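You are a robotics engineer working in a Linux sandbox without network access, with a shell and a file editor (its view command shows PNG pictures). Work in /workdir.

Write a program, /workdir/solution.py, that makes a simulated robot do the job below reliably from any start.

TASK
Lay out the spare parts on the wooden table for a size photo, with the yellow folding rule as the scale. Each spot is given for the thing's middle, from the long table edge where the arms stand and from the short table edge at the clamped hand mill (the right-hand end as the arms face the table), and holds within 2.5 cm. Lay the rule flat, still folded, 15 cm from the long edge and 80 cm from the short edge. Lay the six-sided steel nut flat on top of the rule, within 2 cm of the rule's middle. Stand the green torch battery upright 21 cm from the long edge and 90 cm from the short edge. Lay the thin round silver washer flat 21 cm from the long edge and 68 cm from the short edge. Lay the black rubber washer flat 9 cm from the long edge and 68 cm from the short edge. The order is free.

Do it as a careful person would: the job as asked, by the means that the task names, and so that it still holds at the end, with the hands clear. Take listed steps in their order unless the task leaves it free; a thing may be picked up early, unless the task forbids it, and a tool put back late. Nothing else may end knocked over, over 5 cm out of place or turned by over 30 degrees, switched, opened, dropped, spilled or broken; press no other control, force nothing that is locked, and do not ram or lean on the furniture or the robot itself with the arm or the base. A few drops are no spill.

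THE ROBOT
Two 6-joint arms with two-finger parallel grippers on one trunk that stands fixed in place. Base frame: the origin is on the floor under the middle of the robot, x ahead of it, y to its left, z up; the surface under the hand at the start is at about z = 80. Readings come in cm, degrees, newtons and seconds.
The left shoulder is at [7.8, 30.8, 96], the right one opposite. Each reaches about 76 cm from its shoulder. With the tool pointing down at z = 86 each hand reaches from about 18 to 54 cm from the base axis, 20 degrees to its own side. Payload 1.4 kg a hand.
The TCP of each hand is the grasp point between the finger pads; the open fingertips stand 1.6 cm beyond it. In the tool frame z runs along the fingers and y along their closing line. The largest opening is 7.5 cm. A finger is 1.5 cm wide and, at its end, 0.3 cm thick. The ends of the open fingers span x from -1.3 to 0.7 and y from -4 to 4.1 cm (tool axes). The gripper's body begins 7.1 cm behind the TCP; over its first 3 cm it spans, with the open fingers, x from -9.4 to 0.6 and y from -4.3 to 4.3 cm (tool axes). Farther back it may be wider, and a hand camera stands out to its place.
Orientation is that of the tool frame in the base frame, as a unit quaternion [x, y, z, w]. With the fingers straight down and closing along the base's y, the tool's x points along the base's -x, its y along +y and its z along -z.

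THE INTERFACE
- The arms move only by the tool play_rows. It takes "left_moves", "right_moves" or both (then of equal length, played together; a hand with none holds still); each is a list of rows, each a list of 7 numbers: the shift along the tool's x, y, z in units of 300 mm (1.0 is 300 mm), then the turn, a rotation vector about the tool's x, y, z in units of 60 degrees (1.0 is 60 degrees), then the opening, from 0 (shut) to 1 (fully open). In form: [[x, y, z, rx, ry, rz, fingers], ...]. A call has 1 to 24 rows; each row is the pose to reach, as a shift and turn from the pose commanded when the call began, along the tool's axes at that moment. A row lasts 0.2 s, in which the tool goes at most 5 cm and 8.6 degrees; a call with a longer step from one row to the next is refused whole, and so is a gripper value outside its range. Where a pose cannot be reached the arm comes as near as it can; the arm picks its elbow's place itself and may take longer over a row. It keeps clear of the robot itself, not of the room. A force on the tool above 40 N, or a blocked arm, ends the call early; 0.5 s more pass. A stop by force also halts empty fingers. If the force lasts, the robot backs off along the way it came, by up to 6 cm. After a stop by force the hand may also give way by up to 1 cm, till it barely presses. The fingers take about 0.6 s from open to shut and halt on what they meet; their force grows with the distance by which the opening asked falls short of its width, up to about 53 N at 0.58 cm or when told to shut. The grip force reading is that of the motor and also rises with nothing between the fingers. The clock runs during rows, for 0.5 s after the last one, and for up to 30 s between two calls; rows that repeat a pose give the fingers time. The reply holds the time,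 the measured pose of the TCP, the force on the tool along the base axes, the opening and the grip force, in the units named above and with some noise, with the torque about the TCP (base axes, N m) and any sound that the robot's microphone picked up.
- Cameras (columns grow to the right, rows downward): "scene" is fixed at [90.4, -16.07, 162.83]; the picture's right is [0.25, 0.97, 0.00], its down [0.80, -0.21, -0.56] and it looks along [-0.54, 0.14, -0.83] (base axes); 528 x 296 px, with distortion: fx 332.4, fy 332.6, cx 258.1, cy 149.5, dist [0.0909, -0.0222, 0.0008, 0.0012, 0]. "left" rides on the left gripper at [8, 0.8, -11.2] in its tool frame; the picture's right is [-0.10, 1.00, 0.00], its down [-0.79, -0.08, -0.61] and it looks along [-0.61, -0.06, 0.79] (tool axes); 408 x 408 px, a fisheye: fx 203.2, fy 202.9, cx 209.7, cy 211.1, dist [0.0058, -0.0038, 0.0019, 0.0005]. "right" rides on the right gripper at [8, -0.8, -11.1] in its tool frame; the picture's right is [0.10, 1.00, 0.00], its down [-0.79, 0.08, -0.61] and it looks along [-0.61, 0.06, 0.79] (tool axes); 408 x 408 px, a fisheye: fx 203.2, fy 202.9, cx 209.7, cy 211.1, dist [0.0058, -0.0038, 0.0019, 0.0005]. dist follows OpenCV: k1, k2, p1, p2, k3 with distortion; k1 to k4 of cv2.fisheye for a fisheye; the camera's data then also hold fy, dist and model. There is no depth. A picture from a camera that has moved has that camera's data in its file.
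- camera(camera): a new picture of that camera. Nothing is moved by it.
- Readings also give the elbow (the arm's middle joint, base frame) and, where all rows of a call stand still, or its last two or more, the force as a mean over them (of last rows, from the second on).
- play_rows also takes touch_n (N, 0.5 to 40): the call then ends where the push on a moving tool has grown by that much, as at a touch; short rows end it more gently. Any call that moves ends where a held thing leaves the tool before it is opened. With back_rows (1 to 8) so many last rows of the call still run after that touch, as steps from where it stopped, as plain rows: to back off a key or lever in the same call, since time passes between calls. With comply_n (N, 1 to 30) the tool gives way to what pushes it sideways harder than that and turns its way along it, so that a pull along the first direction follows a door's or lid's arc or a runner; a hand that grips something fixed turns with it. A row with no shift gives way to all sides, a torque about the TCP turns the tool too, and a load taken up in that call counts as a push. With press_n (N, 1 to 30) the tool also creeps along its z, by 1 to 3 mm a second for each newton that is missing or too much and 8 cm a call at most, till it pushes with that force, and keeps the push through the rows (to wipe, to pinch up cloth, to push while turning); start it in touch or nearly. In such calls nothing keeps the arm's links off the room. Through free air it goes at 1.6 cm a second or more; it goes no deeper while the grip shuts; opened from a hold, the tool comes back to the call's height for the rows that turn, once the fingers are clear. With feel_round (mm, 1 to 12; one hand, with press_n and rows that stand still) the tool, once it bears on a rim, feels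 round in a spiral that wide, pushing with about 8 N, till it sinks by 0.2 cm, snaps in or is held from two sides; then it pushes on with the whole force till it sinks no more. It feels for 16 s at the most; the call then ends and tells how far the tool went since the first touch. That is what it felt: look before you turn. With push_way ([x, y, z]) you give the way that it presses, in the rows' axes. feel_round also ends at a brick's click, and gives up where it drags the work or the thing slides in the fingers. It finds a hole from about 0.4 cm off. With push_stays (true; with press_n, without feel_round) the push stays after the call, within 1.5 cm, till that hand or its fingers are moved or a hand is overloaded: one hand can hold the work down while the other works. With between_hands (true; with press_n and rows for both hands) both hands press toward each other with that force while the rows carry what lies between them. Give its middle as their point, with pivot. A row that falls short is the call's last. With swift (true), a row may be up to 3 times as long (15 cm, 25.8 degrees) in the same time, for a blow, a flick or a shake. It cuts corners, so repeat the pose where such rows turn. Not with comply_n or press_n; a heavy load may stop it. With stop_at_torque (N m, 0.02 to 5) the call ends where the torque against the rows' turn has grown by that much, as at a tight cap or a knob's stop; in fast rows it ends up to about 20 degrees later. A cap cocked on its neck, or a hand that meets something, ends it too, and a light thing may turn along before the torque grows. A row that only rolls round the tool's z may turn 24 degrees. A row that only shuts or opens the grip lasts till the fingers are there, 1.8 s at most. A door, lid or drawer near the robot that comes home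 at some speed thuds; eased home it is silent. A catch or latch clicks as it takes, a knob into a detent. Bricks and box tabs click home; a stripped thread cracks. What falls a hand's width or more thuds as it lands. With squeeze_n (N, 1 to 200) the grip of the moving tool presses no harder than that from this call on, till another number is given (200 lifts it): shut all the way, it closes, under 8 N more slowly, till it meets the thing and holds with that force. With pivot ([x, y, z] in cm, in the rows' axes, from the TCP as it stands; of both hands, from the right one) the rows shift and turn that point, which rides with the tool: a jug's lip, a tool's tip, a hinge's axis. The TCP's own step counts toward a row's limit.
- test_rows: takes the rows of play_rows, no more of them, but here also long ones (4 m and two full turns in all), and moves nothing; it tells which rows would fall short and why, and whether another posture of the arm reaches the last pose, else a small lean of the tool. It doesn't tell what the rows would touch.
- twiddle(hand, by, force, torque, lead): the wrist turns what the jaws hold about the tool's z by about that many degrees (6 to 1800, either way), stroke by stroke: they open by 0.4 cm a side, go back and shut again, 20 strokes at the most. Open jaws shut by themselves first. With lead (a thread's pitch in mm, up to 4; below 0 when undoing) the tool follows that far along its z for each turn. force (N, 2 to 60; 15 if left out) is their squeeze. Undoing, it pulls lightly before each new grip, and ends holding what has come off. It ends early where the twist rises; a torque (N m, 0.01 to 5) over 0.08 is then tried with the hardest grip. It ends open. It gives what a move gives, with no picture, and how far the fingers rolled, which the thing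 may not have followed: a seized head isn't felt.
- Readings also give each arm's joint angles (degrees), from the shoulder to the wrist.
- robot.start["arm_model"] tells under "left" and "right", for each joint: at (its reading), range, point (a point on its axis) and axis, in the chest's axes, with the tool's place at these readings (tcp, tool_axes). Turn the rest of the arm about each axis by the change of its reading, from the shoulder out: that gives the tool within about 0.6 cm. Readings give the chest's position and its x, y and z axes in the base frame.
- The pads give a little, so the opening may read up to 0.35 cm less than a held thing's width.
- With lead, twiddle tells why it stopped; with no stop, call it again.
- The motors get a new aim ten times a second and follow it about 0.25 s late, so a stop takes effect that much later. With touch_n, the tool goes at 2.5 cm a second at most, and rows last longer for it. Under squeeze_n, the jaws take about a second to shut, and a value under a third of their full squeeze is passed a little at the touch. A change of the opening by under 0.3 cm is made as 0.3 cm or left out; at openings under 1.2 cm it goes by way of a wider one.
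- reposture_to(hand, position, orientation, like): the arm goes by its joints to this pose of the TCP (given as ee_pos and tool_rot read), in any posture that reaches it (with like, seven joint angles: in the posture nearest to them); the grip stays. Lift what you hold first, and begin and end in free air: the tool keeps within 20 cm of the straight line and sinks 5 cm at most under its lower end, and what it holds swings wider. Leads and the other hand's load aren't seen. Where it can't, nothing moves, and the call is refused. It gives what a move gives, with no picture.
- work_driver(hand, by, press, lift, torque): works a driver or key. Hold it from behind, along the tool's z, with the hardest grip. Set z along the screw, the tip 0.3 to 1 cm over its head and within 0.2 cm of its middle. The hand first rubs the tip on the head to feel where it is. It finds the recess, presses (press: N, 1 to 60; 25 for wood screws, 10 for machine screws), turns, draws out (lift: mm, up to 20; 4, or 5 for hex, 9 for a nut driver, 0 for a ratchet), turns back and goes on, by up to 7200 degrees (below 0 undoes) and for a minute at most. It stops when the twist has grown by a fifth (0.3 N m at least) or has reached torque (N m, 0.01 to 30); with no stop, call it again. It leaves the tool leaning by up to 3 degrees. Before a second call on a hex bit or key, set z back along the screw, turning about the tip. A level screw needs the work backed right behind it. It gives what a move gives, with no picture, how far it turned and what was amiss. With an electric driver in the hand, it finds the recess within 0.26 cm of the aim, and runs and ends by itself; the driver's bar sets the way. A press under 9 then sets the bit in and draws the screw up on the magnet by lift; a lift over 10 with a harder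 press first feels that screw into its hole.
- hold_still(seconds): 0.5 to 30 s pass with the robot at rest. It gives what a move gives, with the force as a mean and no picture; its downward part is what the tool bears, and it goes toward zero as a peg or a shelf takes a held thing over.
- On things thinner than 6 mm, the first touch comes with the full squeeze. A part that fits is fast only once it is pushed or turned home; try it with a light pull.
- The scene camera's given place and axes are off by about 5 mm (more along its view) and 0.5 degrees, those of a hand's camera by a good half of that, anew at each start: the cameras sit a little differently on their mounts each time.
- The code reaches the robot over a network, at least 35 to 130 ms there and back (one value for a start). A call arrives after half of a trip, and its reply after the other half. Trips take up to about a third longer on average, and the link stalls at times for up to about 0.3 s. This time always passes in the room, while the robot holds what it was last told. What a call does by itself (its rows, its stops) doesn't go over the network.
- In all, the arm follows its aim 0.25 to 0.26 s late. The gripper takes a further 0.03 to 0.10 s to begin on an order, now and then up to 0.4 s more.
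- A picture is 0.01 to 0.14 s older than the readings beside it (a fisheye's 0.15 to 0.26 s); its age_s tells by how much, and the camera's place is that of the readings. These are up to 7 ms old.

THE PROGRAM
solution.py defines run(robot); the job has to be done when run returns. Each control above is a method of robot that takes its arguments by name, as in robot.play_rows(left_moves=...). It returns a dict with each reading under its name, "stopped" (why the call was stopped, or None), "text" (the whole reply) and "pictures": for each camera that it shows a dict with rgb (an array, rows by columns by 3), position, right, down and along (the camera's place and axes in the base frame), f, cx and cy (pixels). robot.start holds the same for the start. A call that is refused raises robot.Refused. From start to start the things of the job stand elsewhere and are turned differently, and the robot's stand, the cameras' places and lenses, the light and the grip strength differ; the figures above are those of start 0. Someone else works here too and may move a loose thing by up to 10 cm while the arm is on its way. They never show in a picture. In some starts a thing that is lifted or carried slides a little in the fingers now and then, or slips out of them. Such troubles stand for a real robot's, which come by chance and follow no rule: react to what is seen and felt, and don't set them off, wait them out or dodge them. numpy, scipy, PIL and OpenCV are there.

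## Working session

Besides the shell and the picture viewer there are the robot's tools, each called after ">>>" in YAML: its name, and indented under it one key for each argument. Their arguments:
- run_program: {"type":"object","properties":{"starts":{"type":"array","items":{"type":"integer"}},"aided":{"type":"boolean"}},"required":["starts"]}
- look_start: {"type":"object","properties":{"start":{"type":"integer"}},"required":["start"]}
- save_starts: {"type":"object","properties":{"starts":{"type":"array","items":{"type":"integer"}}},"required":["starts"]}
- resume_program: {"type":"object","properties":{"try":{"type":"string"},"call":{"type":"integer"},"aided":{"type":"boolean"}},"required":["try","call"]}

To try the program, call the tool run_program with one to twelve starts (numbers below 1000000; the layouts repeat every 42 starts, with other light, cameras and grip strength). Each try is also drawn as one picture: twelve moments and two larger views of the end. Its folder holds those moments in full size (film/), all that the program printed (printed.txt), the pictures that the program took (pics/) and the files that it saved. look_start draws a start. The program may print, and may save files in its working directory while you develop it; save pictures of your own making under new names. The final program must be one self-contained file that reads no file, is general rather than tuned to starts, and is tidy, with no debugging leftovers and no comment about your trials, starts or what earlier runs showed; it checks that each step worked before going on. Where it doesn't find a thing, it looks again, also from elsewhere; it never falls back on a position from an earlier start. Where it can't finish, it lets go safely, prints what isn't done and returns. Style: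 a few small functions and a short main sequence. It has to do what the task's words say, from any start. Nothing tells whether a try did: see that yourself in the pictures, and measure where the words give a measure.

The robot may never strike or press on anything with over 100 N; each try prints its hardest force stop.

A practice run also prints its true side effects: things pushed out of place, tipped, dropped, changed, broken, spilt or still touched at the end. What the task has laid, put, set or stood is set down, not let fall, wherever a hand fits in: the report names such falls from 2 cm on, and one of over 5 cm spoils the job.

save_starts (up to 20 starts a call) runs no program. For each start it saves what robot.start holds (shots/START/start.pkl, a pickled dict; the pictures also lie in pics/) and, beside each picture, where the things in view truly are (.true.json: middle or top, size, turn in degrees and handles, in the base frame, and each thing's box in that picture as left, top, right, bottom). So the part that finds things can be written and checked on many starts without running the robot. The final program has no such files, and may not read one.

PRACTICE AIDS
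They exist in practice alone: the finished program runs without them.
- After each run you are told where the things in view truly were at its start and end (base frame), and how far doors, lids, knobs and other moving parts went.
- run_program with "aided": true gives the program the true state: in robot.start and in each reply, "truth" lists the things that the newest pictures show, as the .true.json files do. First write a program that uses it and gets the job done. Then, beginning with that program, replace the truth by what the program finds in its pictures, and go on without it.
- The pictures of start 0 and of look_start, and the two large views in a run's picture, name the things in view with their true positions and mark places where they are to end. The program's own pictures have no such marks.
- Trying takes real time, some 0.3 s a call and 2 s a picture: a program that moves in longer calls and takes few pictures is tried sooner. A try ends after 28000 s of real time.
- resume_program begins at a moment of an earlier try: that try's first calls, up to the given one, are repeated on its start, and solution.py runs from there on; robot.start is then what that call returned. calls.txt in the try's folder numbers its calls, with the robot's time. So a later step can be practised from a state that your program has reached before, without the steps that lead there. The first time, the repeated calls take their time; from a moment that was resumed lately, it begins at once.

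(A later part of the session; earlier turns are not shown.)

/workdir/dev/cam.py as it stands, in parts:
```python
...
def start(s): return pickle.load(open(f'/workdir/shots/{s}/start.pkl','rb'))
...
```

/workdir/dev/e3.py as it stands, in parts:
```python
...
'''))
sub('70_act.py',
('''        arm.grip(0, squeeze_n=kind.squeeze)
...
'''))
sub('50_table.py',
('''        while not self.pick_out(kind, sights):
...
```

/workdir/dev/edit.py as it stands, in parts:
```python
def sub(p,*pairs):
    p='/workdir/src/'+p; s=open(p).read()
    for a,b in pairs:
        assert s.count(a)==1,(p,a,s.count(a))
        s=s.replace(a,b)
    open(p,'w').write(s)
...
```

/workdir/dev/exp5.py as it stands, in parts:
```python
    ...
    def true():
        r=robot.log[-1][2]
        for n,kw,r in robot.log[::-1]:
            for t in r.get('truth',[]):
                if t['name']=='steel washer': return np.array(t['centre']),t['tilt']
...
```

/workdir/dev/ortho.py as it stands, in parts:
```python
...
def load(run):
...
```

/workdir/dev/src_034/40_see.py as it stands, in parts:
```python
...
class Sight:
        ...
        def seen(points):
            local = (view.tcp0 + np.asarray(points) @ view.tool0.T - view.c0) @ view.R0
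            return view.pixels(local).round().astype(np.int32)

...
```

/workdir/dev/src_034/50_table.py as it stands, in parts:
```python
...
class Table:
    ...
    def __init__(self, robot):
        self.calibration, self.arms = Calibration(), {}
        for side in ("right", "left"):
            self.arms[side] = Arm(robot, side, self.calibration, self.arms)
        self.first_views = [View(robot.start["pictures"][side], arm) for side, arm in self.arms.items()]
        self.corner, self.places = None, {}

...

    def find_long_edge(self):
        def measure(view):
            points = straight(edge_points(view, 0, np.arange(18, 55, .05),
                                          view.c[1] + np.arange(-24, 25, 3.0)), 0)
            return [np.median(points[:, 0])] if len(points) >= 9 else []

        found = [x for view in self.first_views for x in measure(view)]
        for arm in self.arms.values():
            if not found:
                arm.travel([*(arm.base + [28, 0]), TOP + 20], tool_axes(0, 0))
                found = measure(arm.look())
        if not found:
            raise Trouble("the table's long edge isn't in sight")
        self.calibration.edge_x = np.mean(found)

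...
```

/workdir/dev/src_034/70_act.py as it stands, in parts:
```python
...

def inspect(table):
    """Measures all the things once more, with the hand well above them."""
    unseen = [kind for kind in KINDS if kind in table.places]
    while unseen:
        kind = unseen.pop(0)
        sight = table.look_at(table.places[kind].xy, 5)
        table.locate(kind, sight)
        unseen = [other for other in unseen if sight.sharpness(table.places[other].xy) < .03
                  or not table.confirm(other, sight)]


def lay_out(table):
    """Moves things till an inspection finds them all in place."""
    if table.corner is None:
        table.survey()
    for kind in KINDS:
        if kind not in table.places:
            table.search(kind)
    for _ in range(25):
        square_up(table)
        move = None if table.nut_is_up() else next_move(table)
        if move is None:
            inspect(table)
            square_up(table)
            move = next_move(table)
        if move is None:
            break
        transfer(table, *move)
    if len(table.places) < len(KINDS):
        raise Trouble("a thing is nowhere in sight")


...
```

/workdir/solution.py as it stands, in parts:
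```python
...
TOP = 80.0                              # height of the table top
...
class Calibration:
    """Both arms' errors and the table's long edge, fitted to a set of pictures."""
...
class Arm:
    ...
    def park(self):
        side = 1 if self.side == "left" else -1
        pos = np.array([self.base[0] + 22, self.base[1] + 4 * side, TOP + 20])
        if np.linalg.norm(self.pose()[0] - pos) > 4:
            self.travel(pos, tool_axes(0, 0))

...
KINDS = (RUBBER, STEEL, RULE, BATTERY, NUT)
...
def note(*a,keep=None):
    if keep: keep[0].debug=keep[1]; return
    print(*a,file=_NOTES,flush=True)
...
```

```bash
cd /workdir/dev; grep -v "grain" ../runs/035_start126/notes.txt | cut -c1-180 | awk '/TRANSFER 1[5-9][0-9] steel nut/{f=1} f' | head -50; echo ------; grep -v "grain" ../runs/035_start128/notes.txt | cut -c1-180 | awk '/TRANSFER 1[2-9][0-9] silver/{f=1} f' | head -70
```

```text
TRANSFER 162 steel nut right take [ 63.39 -25.8 ] 5 lean 32 8.0 put [45.25 -3.15] 4 5.1
confirm 166 steel nut [(array([ 63.69, -25.57]), 0, 2.0, 0.0)] [ 2.26  3.23  4.88  2.41  2.1  -3.78  2.    1.58]
confirm 169 steel nut [(array([ 63.76, -25.6 ]), -2, 1.66, 0.0)] [ 1.79  2.92  3.72  2.62  1.7  -3.7  -0.35  0.66]
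  lower 1.2 [-0.12 -0.09  1.21] 
  lower 0.45 [-0.   -0.06  0.75] 
  lower -1.1800000000000002 [-0.19 -0.05 -0.23] 
  lower 1.2 [ 0.06 -0.06  1.13] 
  lower 0.45 [ 0.03 -0.01  0.68] 
  lower 0 [-0.03 -0.03  0.27] 
  lower 0 [-0.    0.01  0.16] 
  gripped 0.0 [ 0.03 -0.03  0.5 ]
  let go [ 18.52 -22.43  -1.16]
confirm 184 folding rule [] 
SEARCH folding rule [45.25 -3.15]
  pick folding rule [(46.9, 2, 46.0, -3.0)]
  found Place(xy=array([45.53, -3.09]), yaw=np.float64(180.29310747437654), z=80.0, score=np.float64(1.8031836157546786), spread=0.0) 2
confirm 191 steel nut [(array([ 62.78, -25.74]), -32, 1.51, 0.0)] [ 2.11  3.11  5.76  2.59  3.02 -3.54  0.51  0.23]
TRANSFER 192 steel nut right take [ 62.78 -25.74] -2 lean 28 8.2 put [45.53 -3.09] 4 4.8
confirm 195 steel nut [(array([ 62.95, -25.64]), -30, 2.0, 0.0)] [ 2.32  3.21  5.3   2.72  3.14 -3.81  1.34  0.12]
confirm 198 steel nut [(array([ 62.69, -25.74]), -30, 1.22, 0.0)] [ 1.89  2.94  5.06  3.03  3.26 -2.99 -0.5   0.22]
  lower 1.2 [-0.16  0.04  1.04] 
  lower 0.45 [-0.16  0.01  0.47] 
  lower -1.1800000000000002 [-0.48  0.02 -0.28] 
  lower 1.2 [0.02 0.01 1.15] 
  lower 0.45 [-0.13  0.14  0.66] 
  lower 0 [-0.16 -0.02 -0.01] 
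  gripped 1.62 [-0.25  0.08  0.09]
  lifted 1.5 4 1.62 
  carried 1.8 1.62 [-0.05 -0.13 -0.19] 
  carried 1.8 1.62 [-0.23 -0.07 -0.56] 
  carried 3.2 1.62 [-0.12 -0.08 -0.41] 
  carried 3.2 1.62 [-0.48 -0.14 -0.42] 
confirm 214 folding rule [(array([45.38, -2.95]), -180, 2.22, 0.0), (array([45.38, -2.97]), -180, 2.19, 0.0)] 
  lower 1.4 [-0.13 -0.17  1.1 ] 
  lower 0.65 [-0.01 -0.12  0.66] 
  lower 0.2 [-0.16 -0.16  0.08] 
  let go [-0.2  -0.18  0.07]
confirm 222 folding rule [(array([45.54, -3.04]), 180, 2.05, 0.0), (array([45.54, -3.05]), -180, 2.05, 0.0)] 
confirm 222 steel nut [(array([45.28, -3.18]), -25, 2.0, 0.0)] [ 2.37  3.4   5.4   2.1   2.   -2.14  3.18  0.47]
confirm 226 rubber washer [(array([ 39.22, -15.26]), 0, 1.32, 0.0)] [ 1.23  2.97  1.44  3.24  2.08 -3.04 -4.35 -0.32]
confirm 229 silver washer [(array([ 51.32, -15.38]), 0, 1.55, 0.0)] [1.43 4.   3.09 2.17 0.95 3.11 4.89 0.09]
confirm 229 folding rule [(array([45.63, -3.02]), -180, 2.34, 0.0)] 
confirm 229 steel nut [(array([45.31, -3.25]), -22, 2.0, 0.0)] [ 2.42  3.07  4.61  2.7   3.23 -2.49  1.55  0.47]
confirm 233 battery [(array([50.97,  6.84]), 0, 0.87, 0.0)] 
------
TRANSFER 130 silver washer right take [ 43.48 -12.87] 25 lean 16 4.7 put [ 55.99 -14.72] 17 2.0
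confirm 134 silver washer [(array([ 43.45, -13.1 ]), 0, 1.11, 0.0)] [0.88 4.09 2.01 1.54 0.51 3.49 4.8  0.29]
confirm 137 silver washer [(array([ 43.45, -13.16]), 0, 1.57, 0.0)] [ 1.85  3.86  3.69  2.05  0.97  3.33  5.   -0.1 ]
  lower 1.2 [-0.06  0.07  1.15] 
  lower 0.45 [-0.15  0.03  0.36] 
  lower -0.8 [-0.43 -0.09 -0.09] 
  gripped 2.2 [ 0.06  0.15 -0.1 ]
  lifted 1.5 2 2.2 
  carried 1.6 0.0 [0.15 0.05 0.01] stopped in row 5 (right hand): the held thing left the tool; the commanded pose is now the measured one
  let go [-6.12  0.83  1.58]
confirm 149 silver washer [(array([ 49.52, -14.01]), 0, -1.13, 0.0)] [-1.24  1.29  0.57 -1.73 -0.12 -0.02  2.55  0.12]
SEARCH silver washer [ 49.99 -13.84]
  pick silver washer [(8.8, 1, 48.0, -13.0), (-1.0, 1, 71.0, -37.0), (-1.5, 1, 69.0, -34.0)]
  found Place(xy=array([ 48.05, -13.34]), yaw=0.0, z=80.0, score=np.float32(0.5292729), spread=0.0) 2
confirm 160 rubber washer [(array([ 51.81, -10.13]), 0, 1.32, 0.0)] [ 0.72  3.36  1.33  2.07  1.31 -2.74 -0.93 -0.52]
confirm 160 silver washer [] [ 0.72  3.36  1.33  2.07  1.31 -2.74 -0.93 -0.52]
confirm 160 folding rule [(array([50.09, -2.42]), -179, 2.43, 0.0)] 
confirm 160 steel nut [(array([50.13, -2.69]), 2, 2.0, 0.0)] [ 3.07  3.59  6.92  3.17  2.35 -3.2   4.16  0.04]
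confirm 163 silver washer [(array([ 48.05, -13.37]), 0, 1.45, 0.0)] [1.65 4.06 2.85 1.88 0.85 3.69 5.06 0.12]
confirm 168 battery [(array([55.4 ,  7.43]), 0, 1.05, 0.0)] 
TRANSFER 169 silver washer right take [ 48.05 -13.37] 37 lean 16 2.3 put [ 55.99 -14.72] 17 2.3
confirm 173 silver washer [(array([ 47.92, -13.34]), 0, 1.17, 0.0)] [0.84 4.17 2.12 1.6  0.57 3.43 4.94 0.39]
confirm 176 silver washer [(array([ 47.85, -13.24]), 0, 1.57, 0.0)] [ 1.99  4.26  3.85  2.29  0.97  3.87  5.18 -0.05]
  lower 1.2 [ 0.03 -0.09  1.21] 
  lower 0.45 [-0.04 -0.13  0.39] 
  lower -0.8 [-0.18 -0.2  -0.1 ] 
  gripped 0.0 [0.12 0.08 0.21]
  let go [-7.98  1.61  0.18]
confirm 186 silver washer [(array([ 48.58, -12.86]), 0, 1.37, 0.0)] [1.22 4.2  2.52 2.   0.77 3.59 5.26 0.53]
confirm 191 rubber washer [(array([ 51.84, -10.13]), 0, 1.31, 0.0)] [ 0.71  3.39  1.31  2.12  1.27 -2.67 -0.96 -0.45]
confirm 191 silver washer [] [ 0.71  3.39  1.31  2.12  1.27 -2.67 -0.96 -0.45]
confirm 191 folding rule [(array([50.13, -2.4 ]), -180, 2.48, 0.0)] 
confirm 191 steel nut [(array([50.16, -2.66]), 5, 2.0, 0.0)] [ 3.08  3.64  6.84  3.18  2.35 -3.25  4.38  0.01]
confirm 194 silver washer [(array([ 48.68, -12.96]), 0, 1.48, 0.0)] [1.54 4.07 2.9  1.94 0.88 3.25 5.21 0.04]
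confirm 199 battery [(array([55.49,  7.48]), 0, 1.06, 0.0)] 
TRANSFER 200 rubber washer right take [ 51.84 -10.13] 23 lean 8 1.8 put [ 43.99 -14.72] 22 1.6
confirm 204 rubber washer [(array([ 51.87, -10.2 ]), 0, 1.01, 0.0)] [ 0.95  3.43  0.41  2.42  1.14 -2.64 -1.81 -0.6 ]
confirm 207 rubber washer [(array([ 51.87, -10.23]), 0, 2.0, 0.0)] [ 1.76  2.83  1.48  4.51  2.52 -3.14 -7.92 -1.18]
  lower 1.2 [-0.17 -0.06  0.77] 
  lower 0.45 [-0.13 -0.08  0.4 ] 
  lower -0.8 [-0.23 -0.07 -0.04] 
  gripped 1.65 [-0.11  0.04 -0.02]
  lifted 1.8601606549509597 2 1.68 
  carried 1.9 1.68 [-0.14 -0.07 -0.32] 
  carried 1.9 1.68 [-0.08 -0.08 -0.26] 
  lower 1.2 [-0.1   0.09  1.18] 
  lower 0.45 [-0.13 -0.05  0.39] 
  lower 0 [-0.19  0.01 -0.05] 
  let go [-0.15 -0.15  0.01]
confirm 223 rubber washer [(array([ 43.86, -14.65]), 0, 1.79, 0.0)] [ 1.6   3.18  1.69  3.38  1.19 -3.17 -4.43 -0.95]
confirm 227 rubber washer [(array([ 43.83, -14.52]), 0, 1.29, 0.0)] [ 0.77  3.08  1.16  2.46  1.48 -2.84 -2.27 -0.29]
confirm 227 silver washer [(array([ 48.51, -12.73]), 0, 1.32, 0.0)] [0.72 3.97 2.06 1.46 0.8  3.05 4.56 0.46]
confirm 230 folding rule [(array([47.51, -1.81]), 174, -0.16, 0.0), (array([50.01, -2.4 ]), -180, 2.32, 0.0)] 
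confirm 230 steel nut [(array([50.19, -2.63]), 2, 0.93, 0.0)] [ 0.75  4.02  2.15  1.23  0.33 -1.69  4.51  0.79]
confirm 234 battery [(array([55.45,  7.44]), 0, 1.16, 0.0)] 
TRANSFER 235 silver washer right take [ 48.51 -12.73] 22 lean 16 3.5 put [ 55.99 -14.72] 17 6.4
confirm 239 silver washer [(array([ 48.51, -13.03]), 0, 1.52, 0.0)] [1.44 4.18 2.61 2.02 0.92 3.92 4.94 0.22]
confirm 242 silver washer [(array([ 48.54, -13.03]), 0, 2.0, 0.0)] [1.53 3.62 3.9  1.57 1.44 2.77 2.53 0.87]
  lower 1.2 [-0.14  0.02  1.16] 
  lower 0.45 [-0.17 -0.01  0.4 ] 
  lower -0.8 [-0.24  0.02 -0.09] 
  gripped 2.2 [ 0.01  0.1  -0.08]
  lifted 1.5 1 2.2 
  carried 1.5 2.2 [ 0.12 -0.04  0.17] 
  lower 1.2 [-0.03  0.14  1.07] 
  lower 0.45 [-0.05 -0.07  0.53] 
  lower 0 [0.03 0.07 0.33] 
  lower 0 [-0.04 -0.03  0.13] 
  let go [ 0.03 -0.12  0.06]
confirm 258 silver washer [(array([ 56.26, -14.52]), 0, 2.0, 0.0)] [1.66 3.48 4.09 1.57 1.49 2.76 2.77 0.27]
```

```bash
cd /workdir/dev; cat track.py; python3 track.py 035_start126 "large nut" 165 186 2>&1 | cut -c1-200
```

```text
"""track.py RUN name A B : true pose of a thing after each call"""
import sys,pickle,numpy as np
np.set_printoptions(suppress=True,precision=2,linewidth=200)
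log=pickle.load(open(f'/workdir/runs/{sys.argv[1]}/log.pkl','rb'))
for i in range(int(sys.argv[3]),min(int(sys.argv[4])+1,len(log))):
    n,kw,r=log[i]
    s='left' if 'left_moves' in kw else 'right'
    T=[t for t in r.get('truth',[]) if sys.argv[2] in t['name']]
    print(i,n[:4],r.get('clock'),r.get(s+'_ee_pos') if n!='camera' else '',r.get(s+'_opening') if n!='camera' else '',[(t['centre'],t.get('yaw'),t.get('tilt')) if 'now' not in t else t['now'] for t in T])
165 hold 236.2 [62.89, -25.67, 85.47] 4.44 [([63.4, -25.5, 80.4], -153.0, 0)]
166 came None   [([63.4, -25.5, 80.4], -153.0, 0)]
167 play 238.2 [63.07, -25.32, 82.38] 4.44 [([63.4, -25.5, 80.4], -153.0, 0)]
168 hold 239.3 [63.07, -25.31, 82.38] 4.44 [([63.4, -25.5, 80.4], -153.0, 0)]
169 came None   [([63.4, -25.5, 80.4], -153.0, 0)]
170 play 240.8 [63.3, -25.44, 82.53] 4.44 [([63.4, -25.5, 80.4], -153.0, 0)]
171 play 242.2 [63.43, -25.41, 82.06] 4.44 [([63.4, -25.5, 80.4], -153.0, 0)]
172 play 244.5 [63.24, -25.41, 81.09] 4.44 [([63.4, -25.5, 80.4], -153.0, 0)]
173 play 245.7 [63.49, -25.41, 82.59] 4.44 [([63.4, -25.5, 80.4], -153.0, 0)]
174 play 247.2 [63.46, -25.36, 82.14] 4.44 [([63.4, -25.5, 80.4], -153.0, 0)]
175 play 248.7 [63.4, -25.38, 81.73] 4.44 [([63.4, -25.5, 80.4], -153.0, 0)]
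176 play 249.9 [63.43, -25.34, 81.62] 4.44 [([63.4, -25.5, 80.4], -153.0, 0)]
177 play 251.2 [63.46, -25.38, 81.83] 4.44 [([63.4, -25.5, 80.4], -153.0, 0)]
178 play 254.6 [63.47, -25.38, 81.81] 0.0 [([62.3, -25.5, 80.4], -179.0, 0)]
179 play 255.7 [63.47, -25.38, 81.81] 0.0 [([62.3, -25.5, 80.4], -179.0, 0)]
180 play 256.9 [63.44, -25.39, 81.79] 0.0 [([62.3, -25.5, 80.4], -179.0, 0)]
181 play 258.3 [63.44, -25.37, 81.8] 4.47 [([62.3, -25.5, 80.4], -179.0, 0)]
182 play 260.0 [63.47, -25.46, 85.92] 4.47 [([62.3, -25.5, 80.4], -179.0, 0)]
183 hold 261.1 [63.53, -25.46, 86.17] 4.47 [([62.3, -25.5, 80.4], -179.0, 0)]
184 came None   [([62.3, -25.5, 80.4], -179.0, 0)]
185 play 262.6 [62.44, -25.58, 90.2] 4.47 [([62.3, -25.5, 80.4], -179.0, 0)]
186 play 264.8 [53.09, 1.97, 91.93] 7.46 [([62.3, -25.5, 80.4], -179.0, 0)]
```

```bash
cd /workdir/dev; cat > t_moved.py <<'E'
import sys,glob,pickle,numpy as np
np.set_printoptions(suppress=True,precision=1,linewidth=200)
N=['folding rule','torch battery','steel washer','tap washer','large nut']
runs=0; rows=[]
for d in sorted(sum([glob.glob(f'/workdir/runs/{a}*') for a in sys.argv[1:]],[])):
    try: log=pickle.load(open(d+'/log.pkl','rb'))
    except Exception: continue
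    runs+=1; last={}; shut={'left':False,'right':False}; seen=set(); pos={}
    for i,(n,kw,r) in enumerate(log):
        T={t['name']:t for t in r.get('truth',[])}
        for s in shut:
            if s+'_ee_pos' in r: pos[s]=np.array(r[s+'_ee_pos'])
            if s+'_moves' in kw: shut[s]=kw[s+'_moves'][-1][6]==0
        for k in N:
            if k in T:
                c=np.array(T[k]['centre'])
                if k in last:
                    j,c0,d0=last[k]
                    dist=min(np.linalg.norm(p-c) for p in pos.values())
                    if np.linalg.norm((c-c0)[:2])>1.5 and min(d0,dist)>4.5 and k not in seen and abs(c[2]-c0[2])<.1:
                        seen.add(k); rows.append((d.split('/')[-1],k,j,i,len(log),round(d0,1),round(dist,1),any(shut.values())))
                last[k]=(i,c,min(np.linalg.norm(p-c) for p in pos.values()))
print(runs,len(rows),'while carrying',sum(r[-1] for r in rows))
for r in rows:
    if r[-1] or r[4]-r[3]<45: print(r)
E
python3 t_moved.py 02 03
```

```text
76 24 while carrying 0
('034_start109', 'torch battery', 180, 181, 225, np.float64(35.1), np.float64(10.4), False)
```

```bash
cd /workdir/dev; cat > t_scene.py <<'E'
import glob,pickle,json,numpy as np,cv2
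np.set_printoptions(suppress=True,precision=1,linewidth=200)
tiles=[];ext=[];con=[]
for d in sorted(glob.glob('/workdir/shots/*'),key=lambda d:int(d.split('/')[-1])):
    s=pickle.load(open(d+'/start.pkl','rb')); p=s['pictures']['scene']
    tj=glob.glob(d+'/**/*scene*.true.json',recursive=True)[0]; T=json.load(open(tj)); T=T['things'] if isinstance(T,dict) and 'things' in T else T
    T={t['name']:t for t in T}; c=np.array(T['work table']['centre'][:2])-[42.5,80]
    axes=np.array([p['right'],p['down'],p['along']]).T
    def uvof(x,y):
        local=(np.dstack([x,y,np.full_like(x,80.)])-p['position'])@axes
        return np.float32(local[...,:2]/local[...,2:]*p['f']+[p['cx'],p['cy']])
    x,y=np.meshgrid(c[0]+np.arange(6,24,.3),c[1]+np.arange(65,93,.3),indexing='ij'); uv=uvof(x,y)
    ext.append([uv[...,0].min(),uv[...,0].max(),uv[...,1].min(),uv[...,1].max(),*p['position']])
    tiles.append(cv2.remap(p['rgb'],uv,None,cv2.INTER_LINEAR))
    row=[]
    for k in ('steel washer','tap washer','large nut'):
        if k not in T: row.append(np.nan); continue
        w=T[k]['centre']; x,y=np.meshgrid(w[0]+np.arange(-3,3,.3),w[1]+np.arange(-3,3,.3),indexing='ij')
        t=cv2.GaussianBlur(cv2.remap(np.float32(p['rgb']),uvof(x,y),None,cv2.INTER_LINEAR),(0,0),1.5)
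        row.append(abs(t-np.median(t.reshape(-1,3),0))[4:-4,4:-4].max())
    con.append(row)
ext=np.array(ext); print(len(ext),ext.min(0),ext.max(0)); print(np.nanpercentile(con,[0,5,50],0))
tiles=tiles[:64]; im=np.vstack([np.hstack(tiles[i:i+8]) for i in range(0,len(tiles)-7,8)])
cv2.imwrite('/workdir/v/a.png',cv2.resize(im,None,fx=1.3,fy=1.3)[...,::-1])
E
python3 t_scene.py
```

```text
112 [103.6 235.1 108.5 184.4  38.7 -70.  132.8] [257.7 359.6 185.7 265.4 139.9  90.4 180.9]
[[25.1 43.5 35.2]
 [32.  63.7 44.5]
 [51.7 86.8 67. ]]
```

View /workdir/v/a.png

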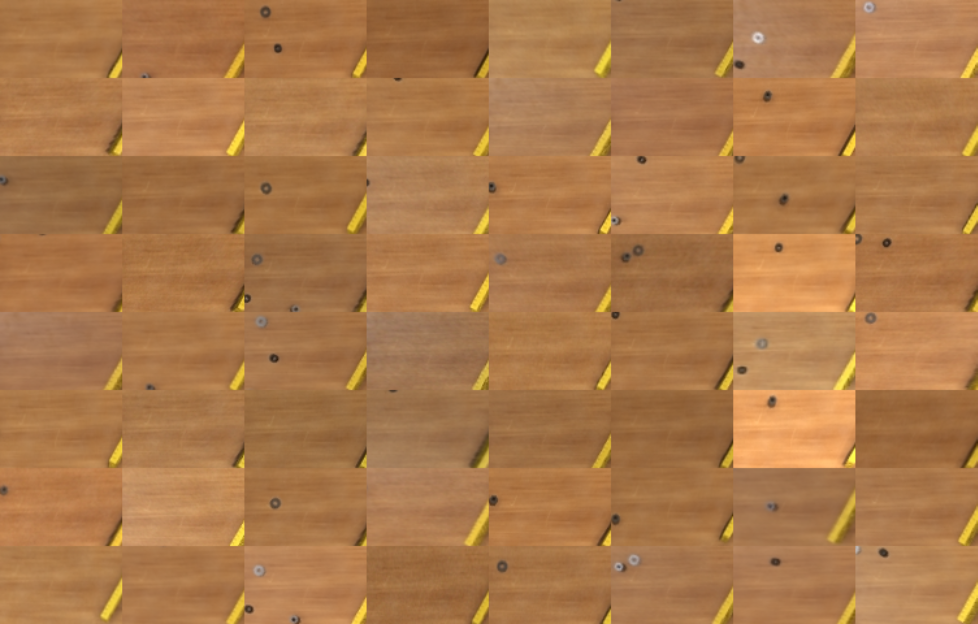

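```bash
cd /workdir/dev; cat edit.py; python3 - <<'E'
from edit import sub
sub('50_table.py',
('''        self.calibration, self.arms = Calibration(), {}
''','''        self.robot, self.calibration, self.arms = robot, Calibration(), {}
'''),
('''    def find_long_edge(self):
''','''    def overview(self):
        """The scene camera's picture of the spots, from above, with both hands out of the way."""
        for arm in self.arms.values():
            arm.park()
        picture = self.robot.camera(camera="scene")["pictures"]["scene"]
        axes = np.array([picture["right"], picture["down"], picture["along"]]).T
        spots = self.corner + [kind.spot for kind in KINDS]
        x, y = np.meshgrid(*(np.arange(v.min() - 3, v.max() + 3, .3) for v in spots.T))
        local = (np.dstack([x, y, np.full_like(x, TOP)]) - picture["position"]) @ axes
        uv = local[..., :2] / local[..., 2:] * picture["f"] + [picture["cx"], picture["cy"]]
        plan = cv2.remap(np.float32(picture["rgb"]), np.float32(uv), None, cv2.INTER_LINEAR)
        return cv2.GaussianBlur(plan, (0, 0), 1.5) - np.median(plan, (0, 1))

    def find_long_edge(self):
'''))
sub('70_act.py',
('''def inspect(table):
    """Measures all the things once more, with the hand well above them."""
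''','''def measure_all(table):
    """Measures all the things once more, with the hand well above them."""
'''),
('''def lay_out(table):
''','''def inspect(table):
    """Measures all the things, and again if the scene camera shows that one moved meanwhile."""
    after = table.overview()
    for _ in range(3):
        measure_all(table)
        before, after = after, table.overview()
        note("OVERVIEW", len(table.robot.log) - 1, abs(after - before).max())
        if abs(after - before).max() < 15:
            return


def lay_out(table):
'''))
E
cd /workdir; sh dev/build.sh; python3 -m py_compile solution.py && echo ok
```

```text
def sub(p,*pairs):
    p='/workdir/src/'+p; s=open(p).read()
    for a,b in pairs:
        assert s.count(a)==1,(p,a,s.count(a))
        s=s.replace(a,b)
    open(p,'w').write(s)
def between(p,a,b,new):
    p='/workdir/src/'+p; s=open(p).read()
    i=s.index(a); j=s.index(b,i) if b else len(s)
    open(p,'w').write(s[:i]+new+s[j:])
ok
```

>>> run_program:
  starts: [105,109,133,134,135,136,137,138]
  aided: true

```text
start 105: the program ran to its end; ended at 347 s after 268 calls; force stops 0; side effects: none; picture: runs/036_start105/film.png
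truly, at the start (base frame, cm): folding rule middle [45.0, 13.0, 80.1], turned 150.0 degrees; work table middle [72.5, -3.0, 40.0], turned 90.0 degrees; large nut middle [49.9, -17.2, 80.4], turned 14.0 degrees; torch battery middle [54.2, 22.9, 83.0], turned 141.0 degrees; steel washer middle [33.4, -31.9, 80.1], turned 14.0 degrees; tap washer middle [35.7, -11.4, 80.2], turned -86.0 degrees; striped table cloth middle [50.9, 64.8, 80.1], its own corners [[66.3, 56.7, 80.1], [66.1, 57.5, 80.3], [36.3, 57.2, 80.2], [36.2, 57.4, 80.1]], 54% lying open; last rule leg middle [45.0, 13.0, 81.5], turned to 0.0 degrees (shut 0.0, open 180.0); fourth rule leg middle [45.0, 13.0, 81.2], turned to 0.0 degrees (shut 0.0, open 180.0); third rule leg middle [45.0, 13.0, 80.8], turned to -0.0 degrees (shut 0.0, open 180.0); second rule leg middle [45.0, 13.0, 80.5], turned to -0.0 degrees (shut 0.0, open 180.0); yellow dishcloth middle [63.3, 33.9, 81.9], its own corners [[59.0, 23.9, 80.1], [66.6, 33.8, 80.1], [62.3, 43.8, 80.1], [68.2, 32.0, 83.5]], 37% lying open
truly, at the end (base frame, cm): folding rule middle [45.6, -2.9, 80.1], turned 180.0 degrees; work table middle [72.5, -3.0, 40.0], turned 90.0 degrees; large nut middle [45.2, -3.1, 82.1], turned -11.0 degrees; torch battery middle [50.7, 6.9, 83.0], turned 137.0 degrees; steel washer middle [51.0, -15.1, 80.1], turned 36.0 degrees; tap washer middle [39.1, -15.0, 80.2], turned -92.0 degrees; yellow dishcloth middle [63.3, 33.9, 81.9], its own corners [[59.0, 23.9, 80.1], [66.6, 33.8, 80.1], [62.3, 43.8, 80.1], [68.2, 32.0, 83.5]], 37% lying open; last rule leg middle [45.6, -2.9, 81.5], turned to 0.0 degrees (shut 0.0, open 180.0); fourth rule leg middle [45.6, -2.9, 81.2], turned to 0.0 degrees (shut 0.0, open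 180.0); third rule leg middle [45.6, -2.9, 80.8], turned to 0.1 degrees (shut 0.0, open 180.0); second rule leg middle [45.6, -2.9, 80.5], turned to 0.0 degrees (shut 0.0, open 180.0); water jug middle [45.7, -70.9, 88.5], turned -70.0 degrees; striped table cloth middle [50.9, 64.8, 80.1], its own corners [[66.3, 56.7, 80.1], [66.1, 57.5, 80.3], [36.3, 57.2, 80.2], [36.2, 57.4, 80.1]], 54% lying open; half lime middle [67.0, -33.0, 80.9], turned 90.0 degrees; half lime middle [67.0, -38.0, 80.9], turned 90.0 degrees; spoon middle [65.0, -50.0, 80.3], turned -170.0 degrees
truly, parts that move: last rule leg turns from 0 (shut) to 180 (open) degrees: 0 at the start, 0 to 0 on the way, 0 at the end; fourth rule leg turns from 0 (shut) to 180 (open) degrees: 0 at the start, 0 to 0 on the way, 0 at the end; third rule leg turns from 0 (shut) to 180 (open) degrees: -0 at the start, -0 to 0.1 on the way, 0.1 at the end; second rule leg turns from 0 (shut) to 180 (open) degrees: -0 at the start, -0 to -0 on the way, 0 at the end
All five things are in place.

start 109: the program ran to its end; ended at 259 s after 187 calls; force stops 0; side effects: none; picture: runs/036_start109/film.png
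truly, at the start (base frame, cm): folding rule middle [45.0, 18.0, 80.1], turned 150.0 degrees; work table middle [72.5, 2.0, 40.0], turned 90.0 degrees; large nut middle [47.9, -20.8, 80.4], turned 138.0 degrees; torch battery middle [49.6, 36.1, 83.0], turned 135.0 degrees; steel washer middle [36.1, -17.7, 80.1], turned 24.0 degrees; tap washer middle [35.2, -3.3, 80.2], turned 9.0 degrees; last rule leg middle [45.0, 18.0, 81.5], turned to 0.0 degrees (shut 0.0, open 180.0); fourth rule leg middle [45.0, 18.0, 81.2], turned to 0.0 degrees (shut 0.0, open 180.0); third rule leg middle [45.0, 18.0, 80.8], turned to -0.0 degrees (shut 0.0, open 180.0); second rule leg middle [45.0, 18.0, 80.5], turned to -0.0 degrees (shut 0.0, open 180.0); striped table cloth middle [50.9, 69.8, 80.1], its own corners [[66.3, 61.7, 80.1], [66.1, 62.5, 80.3], [36.3, 62.2, 80.2], [36.2, 62.4, 80.1]], 54% lying open; yellow dishcloth middle [63.3, 38.9, 81.9], its own corners [[59.0, 28.9, 80.1], [66.6, 38.8, 80.1], [62.3, 48.8, 80.1], [68.2, 37.0, 83.5]], 37% lying open
truly, at the end (base frame, cm): folding rule middle [45.4, 2.3, 80.1], turned -172.0 degrees; work table middle [72.5, 2.0, 40.0], turned 90.0 degrees; large nut middle [45.1, 2.1, 82.1], turned 130.0 degrees; torch battery middle [50.5, 12.4, 83.0], turned 109.0 degrees; steel washer middle [50.8, -9.9, 80.1], turned 25.0 degrees; tap washer middle [39.0, -9.8, 80.2], turned -2.0 degrees; water jug middle [45.7, -65.9, 88.5], turned -70.0 degrees; yellow dishcloth middle [63.3, 38.9, 81.9], its own corners [[59.0, 28.9, 80.1], [66.6, 38.8, 80.1], [62.3, 48.8, 80.1], [68.2, 37.0, 83.5]], 37% lying open; last rule leg middle [45.4, 2.3, 81.5], turned to 0.0 degrees (shut 0.0, open 180.0); fourth rule leg middle [45.4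, 2.3, 81.2], turned to 0.1 degrees (shut 0.0, open 180.0); third rule leg middle [45.4, 2.3, 80.8], turned to 0.0 degrees (shut 0.0, open 180.0); second rule leg middle [45.4, 2.3, 80.5], turned to 0.0 degrees (shut 0.0, open 180.0); spoon middle [65.0, -45.0, 80.3], turned -170.0 degrees; half lime middle [67.0, -33.0, 80.9], turned 90.0 degrees; half lime middle [67.0, -28.0, 80.9], turned 90.0 degrees; teaspoon middle [65.0, 17.0, 80.3], turned 170.0 degrees
truly, parts that move: last rule leg turns from 0 (shut) to 180 (open) degrees: 0 at the start, 0 to 0 on the way, 0 at the end; fourth rule leg turns from 0 (shut) to 180 (open) degrees: 0 at the start, 0 to 0.1 on the way, 0.1 at the end; third rule leg turns from 0 (shut) to 180 (open) degrees: -0 at the start, -0 to -0 on the way, 0 at the end; second rule leg turns from 0 (shut) to 180 (open) degrees: -0 at the start, -0 to -0 on the way, 0 at the end
All five things are in place.

start 133: the program ran to its end; ended at 260 s after 183 calls; force stops 0; side effects: none; picture: runs/036_start133/film.png
truly, at the start (base frame, cm): folding rule middle [45.0, 18.0, 80.1], turned 150.0 degrees; work table middle [72.5, 2.0, 40.0], turned 90.0 degrees; large nut middle [50.9, -22.0, 80.4], turned -106.0 degrees; torch battery middle [44.3, 27.2, 83.0], turned 172.0 degrees; steel washer middle [37.8, -10.3, 80.1], turned 43.0 degrees; tap washer middle [31.6, -8.3, 80.2], turned 72.0 degrees; last rule leg middle [45.0, 18.0, 81.5], turned to 0.0 degrees (shut 0.0, open 180.0); fourth rule leg middle [45.0, 18.0, 81.2], turned to 0.0 degrees (shut 0.0, open 180.0); third rule leg middle [45.0, 18.0, 80.8], turned to -0.0 degrees (shut 0.0, open 180.0); second rule leg middle [45.0, 18.0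, 80.5], turned to -0.0 degrees (shut 0.0, open 180.0); striped table cloth middle [50.9, 69.8, 80.1], its own corners [[66.3, 61.7, 80.1], [66.1, 62.5, 80.3], [36.3, 62.2, 80.2], [36.2, 62.4, 80.1]], 54% lying open; yellow dishcloth middle [63.3, 38.9, 81.9], its own corners [[59.0, 28.9, 80.1], [66.6, 38.8, 80.1], [62.3, 48.8, 80.1], [68.2, 37.0, 83.5]], 37% lying open
truly, at the end (base frame, cm): folding rule middle [45.5, 2.0, 80.1], turned 180.0 degrees; work table middle [72.5, 2.0, 40.0], turned 90.0 degrees; large nut middle [45.0, 1.9, 82.1], turned -112.0 degrees; torch battery middle [50.6, 12.2, 83.0], turned 154.0 degrees; steel washer middle [50.9, -9.8, 80.1], turned 25.0 degrees; tap washer middle [39.2, -10.0, 80.2], turned 94.0 degrees; water jug middle [45.7, -65.9, 88.5], turned -70.0 degrees; yellow dishcloth middle [63.3, 38.9, 81.9], its own corners [[59.0, 28.9, 80.1], [66.6, 38.8, 80.1], [62.3, 48.8, 80.1], [68.2, 37.0, 83.5]], 37% lying open; last rule leg middle [45.5, 2.0, 81.5], turned to 0.0 degrees (shut 0.0, open 180.0); fourth rule leg middle [45.5, 2.0, 81.2], turned to 0.0 degrees (shut 0.0, open 180.0); third rule leg middle [45.5, 2.0, 80.8], turned to 0.0 degrees (shut 0.0, open 180.0); second rule leg middle [45.5, 2.0, 80.5], turned to 0.0 degrees (shut 0.0, open 180.0); spoon middle [65.0, -45.0, 80.3], turned -170.0 degrees; half lime middle [67.0, -33.0, 80.9], turned 90.0 degrees; half lime middle [67.0, -28.0, 80.9], turned 90.0 degrees; teaspoon middle [65.0, 17.0, 80.3], turned 170.0 degrees
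truly, parts that move: last rule leg turns from 0 (shut) to 180 (open) degrees: 0 at the start, 0 to 0 on the way, 0 at the end; fourth rule leg turns from 0 (shut) to 180 (open) degrees: 0 at the start, 0 to 0 on the way, 0 at the end; third rule leg turns from 0 (shut) to 180 (open) degrees: -0 at the start, -0 to -0 on the way, 0 at the end; second rule leg turns from 0 (shut) to 180 (open) degrees: -0 at the start, -0 to -0 on the way, 0 at the end
All five things are in place.

start 134: the program ran to its end; ended at 296 s after 218 calls; force stops 0; side effects: none; picture: runs/036_start134/film.png
truly, at the start (base frame, cm): folding rule middle [45.0, 13.0, 80.1], turned 150.0 degrees; work table middle [72.5, -3.0, 40.0], turned 90.0 degrees; large nut middle [46.0, -19.6, 80.4], turned 177.0 degrees; torch battery middle [42.7, 31.5, 83.0], turned -127.0 degrees; steel washer middle [41.1, -34.2, 80.1], turned -5.0 degrees; tap washer middle [37.5, -20.7, 80.2], turned 79.0 degrees; striped table cloth middle [50.9, 64.8, 80.1], its own corners [[66.3, 56.7, 80.1], [66.1, 57.5, 80.3], [36.3, 57.2, 80.2], [36.2, 57.4, 80.1]], 54% lying open; last rule leg middle [45.0, 13.0, 81.5], turned to 0.0 degrees (shut 0.0, open 180.0); fourth rule leg middle [45.0, 13.0, 81.2], turned to 0.0 degrees (shut 0.0, open 180.0); third rule leg middle [45.0, 13.0, 80.8], turned to -0.0 degrees (shut 0.0, open 180.0); second rule leg middle [45.0, 13.0, 80.5], turned to -0.0 degrees (shut 0.0, open 180.0); yellow dishcloth middle [63.3, 33.9, 81.9], its own corners [[59.0, 23.9, 80.1], [66.6, 33.8, 80.1], [62.3, 43.8, 80.1], [68.2, 32.0, 83.5]], 37% lying open; flat bread roll middle [68.9, -9.3, 82.3]
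truly, at the end (base frame, cm): folding rule middle [45.2, -3.1, 80.1], turned -180.0 degrees; work table middle [72.5, -3.0, 40.0], turned 90.0 degrees; large nut middle [44.7, -3.2, 82.1], turned -175.0 degrees; torch battery middle [51.0, 6.7, 83.0], turned -161.0 degrees; steel washer middle [50.7, -15.5, 80.1], turned 15.0 degrees; tap washer middle [39.2, -15.4, 80.2], turned 97.0 degrees; last rule leg middle [45.2, -3.1, 81.5], turned to 0.0 degrees (shut 0.0, open 180.0); fourth rule leg middle [45.2, -3.1, 81.2], turned to 0.0 degrees (shut 0.0, open 180.0); yellow dishcloth middle [63.3, 33.9, 81.9], its own corners [[59.0, 23.9, 80.1], [66.6, 33.8, 80.1], [62.3, 43.8, 80.1], [68.2, 32.0, 83.5]], 37% lying open; third rule leg middle [45.2, -3.1, 80.8], turned to 0.3 degrees (shut 0.0, open 180.0); second rule leg middle [45.2, -3.1, 80.5], turned to 0.0 degrees (shut 0.0, open 180.0); water jug middle [45.7, -70.9, 88.5], turned -70.0 degrees; half lime middle [67.0, -33.0, 80.9], turned 90.0 degrees; striped table cloth middle [50.9, 64.8, 80.1], its own corners [[66.3, 56.7, 80.1], [66.1, 57.5, 80.3], [36.3, 57.2, 80.2], [36.2, 57.4, 80.1]], 54% lying open; half lime middle [67.0, -38.0, 80.9], turned 90.0 degrees; spoon middle [65.0, -50.0, 80.3], turned -170.0 degrees
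truly, parts that move: last rule leg turns from 0 (shut) to 180 (open) degrees: 0 at the start, 0 to 0 on the way, 0 at the end; fourth rule leg turns from 0 (shut) to 180 (open) degrees: 0 at the start, 0 to 0 on the way, 0 at the end; third rule leg turns from 0 (shut) to 180 (open) degrees: -0 at the start, -0 to 0.3 on the way, 0.3 at the end; second rule leg turns from 0 (shut) to 180 (open) degrees: -0 at the start, -0 to -0 on the way, 0 at the end
All five things are in place.

start 135: the program ran to its end; ended at 282 s after 194 calls; force stops 0; side effects: none; picture: runs/036_start135/film.png
truly, at the start (base frame, cm): folding rule middle [50.0, 18.0, 80.1], turned 150.0 degrees; work table middle [77.5, 2.0, 40.0], turned 90.0 degrees; large nut middle [44.4, -19.1, 80.4], turned -96.0 degrees; torch battery middle [44.3, 35.5, 83.0], turned 47.0 degrees; steel washer middle [42.0, -29.6, 80.1], turned 2.0 degrees; tap washer middle [54.0, -20.6, 80.2], turned 12.0 degrees; last rule leg middle [50.0, 18.0, 81.5], turned to 0.0 degrees (shut 0.0, open 180.0); fourth rule leg middle [50.0, 18.0, 81.2], turned to 0.0 degrees (shut 0.0, open 180.0); third rule leg middle [50.0, 18.0, 80.8], turned to -0.0 degrees (shut 0.0, open 180.0); second rule leg middle [50.0, 18.0, 80.5], turned to -0.0 degrees (shut 0.0, open 180.0); striped table cloth middle [55.9, 69.8, 80.1], its own corners [[71.3, 61.7, 80.1], [71.1, 62.5, 80.3], [41.3, 62.2, 80.2], [41.2, 62.4, 80.1]], 54% lying open
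truly, at the end (base frame, cm): folding rule middle [50.0, 2.3, 80.1], turned 180.0 degrees; work table middle [77.5, 2.0, 40.0], turned 90.0 degrees; large nut middle [50.3, 2.2, 82.1], turned -113.0 degrees; torch battery middle [55.4, 12.4, 83.0], turned 19.0 degrees; steel washer middle [57.3, -9.6, 80.1], turned 21.0 degrees; tap washer middle [44.3, -9.8, 80.2], turned 100.0 degrees; water jug middle [50.7, -65.9, 88.5], turned -70.0 degrees; last rule leg middle [50.0, 2.3, 81.5], turned to 0.1 degrees (shut 0.0, open 180.0); fourth rule leg middle [50.0, 2.3, 81.2], turned to 0.0 degrees (shut 0.0, open 180.0); third rule leg middle [50.0, 2.3, 80.8], turned to 0.1 degrees (shut 0.0, open 180.0); second rule leg middle [50.0, 2.3, 80.5], turned to 0.0 degrees (shut 0.0, open 180.0); yellow dishcloth middle [68.3, 38.9, 81.9], its own corners [[64.0, 28.9, 80.1], [71.6, 38.8, 80.1], [67.3, 48.8, 80.1], [73.2, 37.0, 83.5]], 37% lying open
truly, parts that move: last rule leg turns from 0 (shut) to 180 (open) degrees: 0 at the start, 0 to 0.1 on the way, 0.1 at the end; fourth rule leg turns from 0 (shut) to 180 (open) degrees: 0 at the start, 0 to 0 on the way, 0 at the end; third rule leg turns from 0 (shut) to 180 (open) degrees: -0 at the start, -0 to 0.1 on the way, 0.1 at the end; second rule leg turns from 0 (shut) to 180 (open) degrees: -0 at the start, -0 to -0 on the way, 0 at the end
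All five things are in place.

start 136: the program ran to its end; ended at 258 s after 188 calls; force stops 0; side effects: none; picture: runs/036_start136/film.png
truly, at the start (base frame, cm): folding rule middle [45.0, 13.0, 80.1], turned 150.0 degrees; work table middle [72.5, -3.0, 40.0], turned 90.0 degrees; large nut middle [50.4, -26.6, 80.4], turned 58.0 degrees; torch battery middle [43.5, 24.4, 83.0], turned -161.0 degrees; steel washer middle [45.7, -29.4, 80.1], turned -139.0 degrees; tap washer middle [32.9, -16.3, 80.2], turned -106.0 degrees; striped table cloth middle [50.9, 64.8, 80.1], its own corners [[66.3, 56.7, 80.1], [66.1, 57.5, 80.3], [36.3, 57.2, 80.2], [36.2, 57.4, 80.1]], 54% lying open; last rule leg middle [45.0, 13.0, 81.5], turned to 0.0 degrees (shut 0.0, open 180.0); fourth rule leg middle [45.0, 13.0, 81.2], turned to 0.0 degrees (shut 0.0, open 180.0); third rule leg middle [45.0, 13.0, 80.8], turned to -0.0 degrees (shut 0.0, open 180.0); second rule leg middle [45.0, 13.0, 80.5], turned to -0.0 degrees (shut 0.0, open 180.0); yellow dishcloth middle [63.3, 33.9, 81.9], its own corners [[59.0, 23.9, 80.1], [66.6, 33.8, 80.1], [62.3, 43.8, 80.1], [68.2, 32.0, 83.5]], 37% lying open
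truly, at the end (base frame, cm): folding rule middle [45.4, -3.1, 80.1], turned 180.0 degrees; work table middle [72.5, -3.0, 40.0], turned 90.0 degrees; large nut middle [45.2, -3.2, 82.1], turned 49.0 degrees; torch battery middle [50.7, 6.9, 83.0], turned -180.0 degrees; steel washer middle [51.8, -15.4, 80.1], turned -179.0 degrees; tap washer middle [39.3, -15.3, 80.2], turned -111.0 degrees; last rule leg middle [45.4, -3.1, 81.5], turned to 0.1 degrees (shut 0.0, open 180.0); fourth rule leg middle [45.4, -3.1, 81.2], turned to 0.1 degrees (shut 0.0, open 180.0); third rule leg middle [45.4, -3.1, 80.8], turned to 0.1 degrees (shut 0.0, open 180.0); yellow dishcloth middle [63.3, 33.9, 81.9], its own corners [[59.0, 23.9, 80.1], [66.6, 33.8, 80.1], [62.3, 43.8, 80.1], [68.2, 32.0, 83.5]], 37% lying open; second rule leg middle [45.4, -3.1, 80.5], turned to 0.1 degrees (shut 0.0, open 180.0); water jug middle [45.7, -70.9, 88.5], turned -70.0 degrees; half lime middle [67.0, -33.0, 80.9], turned 90.0 degrees; striped table cloth middle [50.9, 64.8, 80.1], its own corners [[66.3, 56.7, 80.1], [66.1, 57.5, 80.3], [36.3, 57.2, 80.2], [36.2, 57.4, 80.1]], 54% lying open; half lime middle [67.0, -38.0, 80.9], turned 90.0 degrees; spoon middle [65.0, -50.0, 80.3], turned -170.0 degrees
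truly, parts that move: last rule leg turns from 0 (shut) to 180 (open) degrees: 0 at the start, 0 to 0.1 on the way, 0.1 at the end; fourth rule leg turns from 0 (shut) to 180 (open) degrees: 0 at the start, 0 to 0.1 on the way, 0.1 at the end; third rule leg turns from 0 (shut) to 180 (open) degrees: -0 at the start, -0 to 0.2 on the way, 0.1 at the end; second rule leg turns from 0 (shut) to 180 (open) degrees: -0 at the start, -0 to 0.1 on the way, 0.1 at the end
All five things are in place.

start 137: the program ran to its end; ended at 265 s after 189 calls; force stops 0; side effects: none; picture: runs/036_start137/film.png
truly, at the start (base frame, cm): folding rule middle [55.0, 13.0, 80.1], turned 150.0 degrees; work table middle [82.5, -3.0, 40.0], turned 90.0 degrees; large nut middle [55.4, -27.8, 80.4], turned 33.0 degrees; torch battery middle [47.0, 27.4, 83.0], turned 176.0 degrees; steel washer middle [55.2, -20.8, 80.1], turned 123.0 degrees; tap washer middle [45.5, -11.3, 80.2], turned 120.0 degrees; last rule leg middle [55.0, 13.0, 81.5], turned to 0.0 degrees (shut 0.0, open 180.0); fourth rule leg middle [55.0, 13.0, 81.2], turned to 0.0 degrees (shut 0.0, open 180.0); third rule leg middle [55.0, 13.0, 80.8], turned to -0.0 degrees (shut 0.0, open 180.0); second rule leg middle [55.0, 13.0, 80.5], turned to -0.0 degrees (shut 0.0, open 180.0); striped table cloth middle [60.9, 64.8, 80.1], its own corners [[76.3, 56.7, 80.1], [76.1, 57.5, 80.3], [46.3, 57.2, 80.2], [46.2, 57.4, 80.1]], 54% lying open
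truly, at the end (base frame, cm): folding rule middle [55.2, -2.6, 80.1], turned 172.0 degrees; work table middle [82.5, -3.0, 40.0], turned 90.0 degrees; large nut middle [55.5, -2.5, 82.1], turned 26.0 degrees; torch battery middle [59.9, 7.8, 83.0], turned 157.0 degrees; steel washer middle [61.7, -14.6, 80.1], turned 124.0 degrees; tap washer middle [49.5, -14.9, 80.2], turned 117.0 degrees
truly, parts that move: last rule leg turns from 0 (shut) to 180 (open) degrees: 0 at the start, 0 to 0.2 on the way, 0.2 at the end; fourth rule leg turns from 0 (shut) to 180 (open) degrees: 0 at the start, 0 to 0 on the way, 0 at the end; third rule leg turns from 0 (shut) to 180 (open) degrees: -0 at the start, -0 to 0.2 on the way, 0.2 at the end; second rule leg turns from 0 (shut) to 180 (open) degrees: -0 at the start, -0 to -0 on the way, -0 at the end
All five things are in place.

start 138: the program ran to its end; ended at 333 s after 238 calls; force stops 0; side effects: none; picture: runs/036_start138/film.png
truly, at the start (base frame, cm): folding rule middle [55.0, 13.0, 80.1], turned 150.0 degrees; work table middle [82.5, -3.0, 40.0], turned 90.0 degrees; large nut middle [64.6, -22.0, 80.4], turned -82.0 degrees; torch battery middle [45.8, 30.8, 83.0], turned 130.0 degrees; steel washer middle [45.2, -29.8, 80.1], turned 175.0 degrees; tap washer middle [58.1, -19.2, 80.2], turned -75.0 degrees; striped table cloth middle [60.9, 64.8, 80.1], its own corners [[76.3, 56.7, 80.1], [76.1, 57.5, 80.3], [46.3, 57.2, 80.2], [46.2, 57.4, 80.1]], 54% lying open
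truly, at the end (base frame, cm): folding rule middle [55.2, -3.5, 80.1], turned 172.0 degrees; work table middle [82.5, -3.0, 40.0], turned 90.0 degrees; large nut middle [54.7, -3.8, 82.1], turned -92.0 degrees; torch battery middle [60.0, 7.2, 83.0], turned 106.0 degrees; steel washer middle [61.2, -15.1, 80.1], turned -165.0 degrees; tap washer middle [48.9, -15.1, 80.2], turned -66.0 degrees; last rule leg middle [55.2, -3.5, 81.5], turned to 0.0 degrees (shut 0.0, open 180.0); fourth rule leg middle [55.2, -3.5, 81.2], turned to 0.0 degrees (shut 0.0, open 180.0); third rule leg middle [55.2, -3.5, 80.8], turned to 0.0 degrees (shut 0.0, open 180.0)
truly, parts that move: last rule leg turns from 0 (shut) to 180 (open) degrees: 0 at the start, 0 to 0 on the way, 0 at the end; fourth rule leg turns from 0 (shut) to 180 (open) degrees: 0 at the start, 0 to 0 on the way, 0 at the end; third rule leg turns from 0 (shut) to 180 (open) degrees: -0 at the start, -0 to -0 on the way, 0 at the end; second rule leg turns from 0 (shut) to 180 (open) degrees: -0 at the start, -0 to -0 on the way, 0 at the end
All five things are in place.
```

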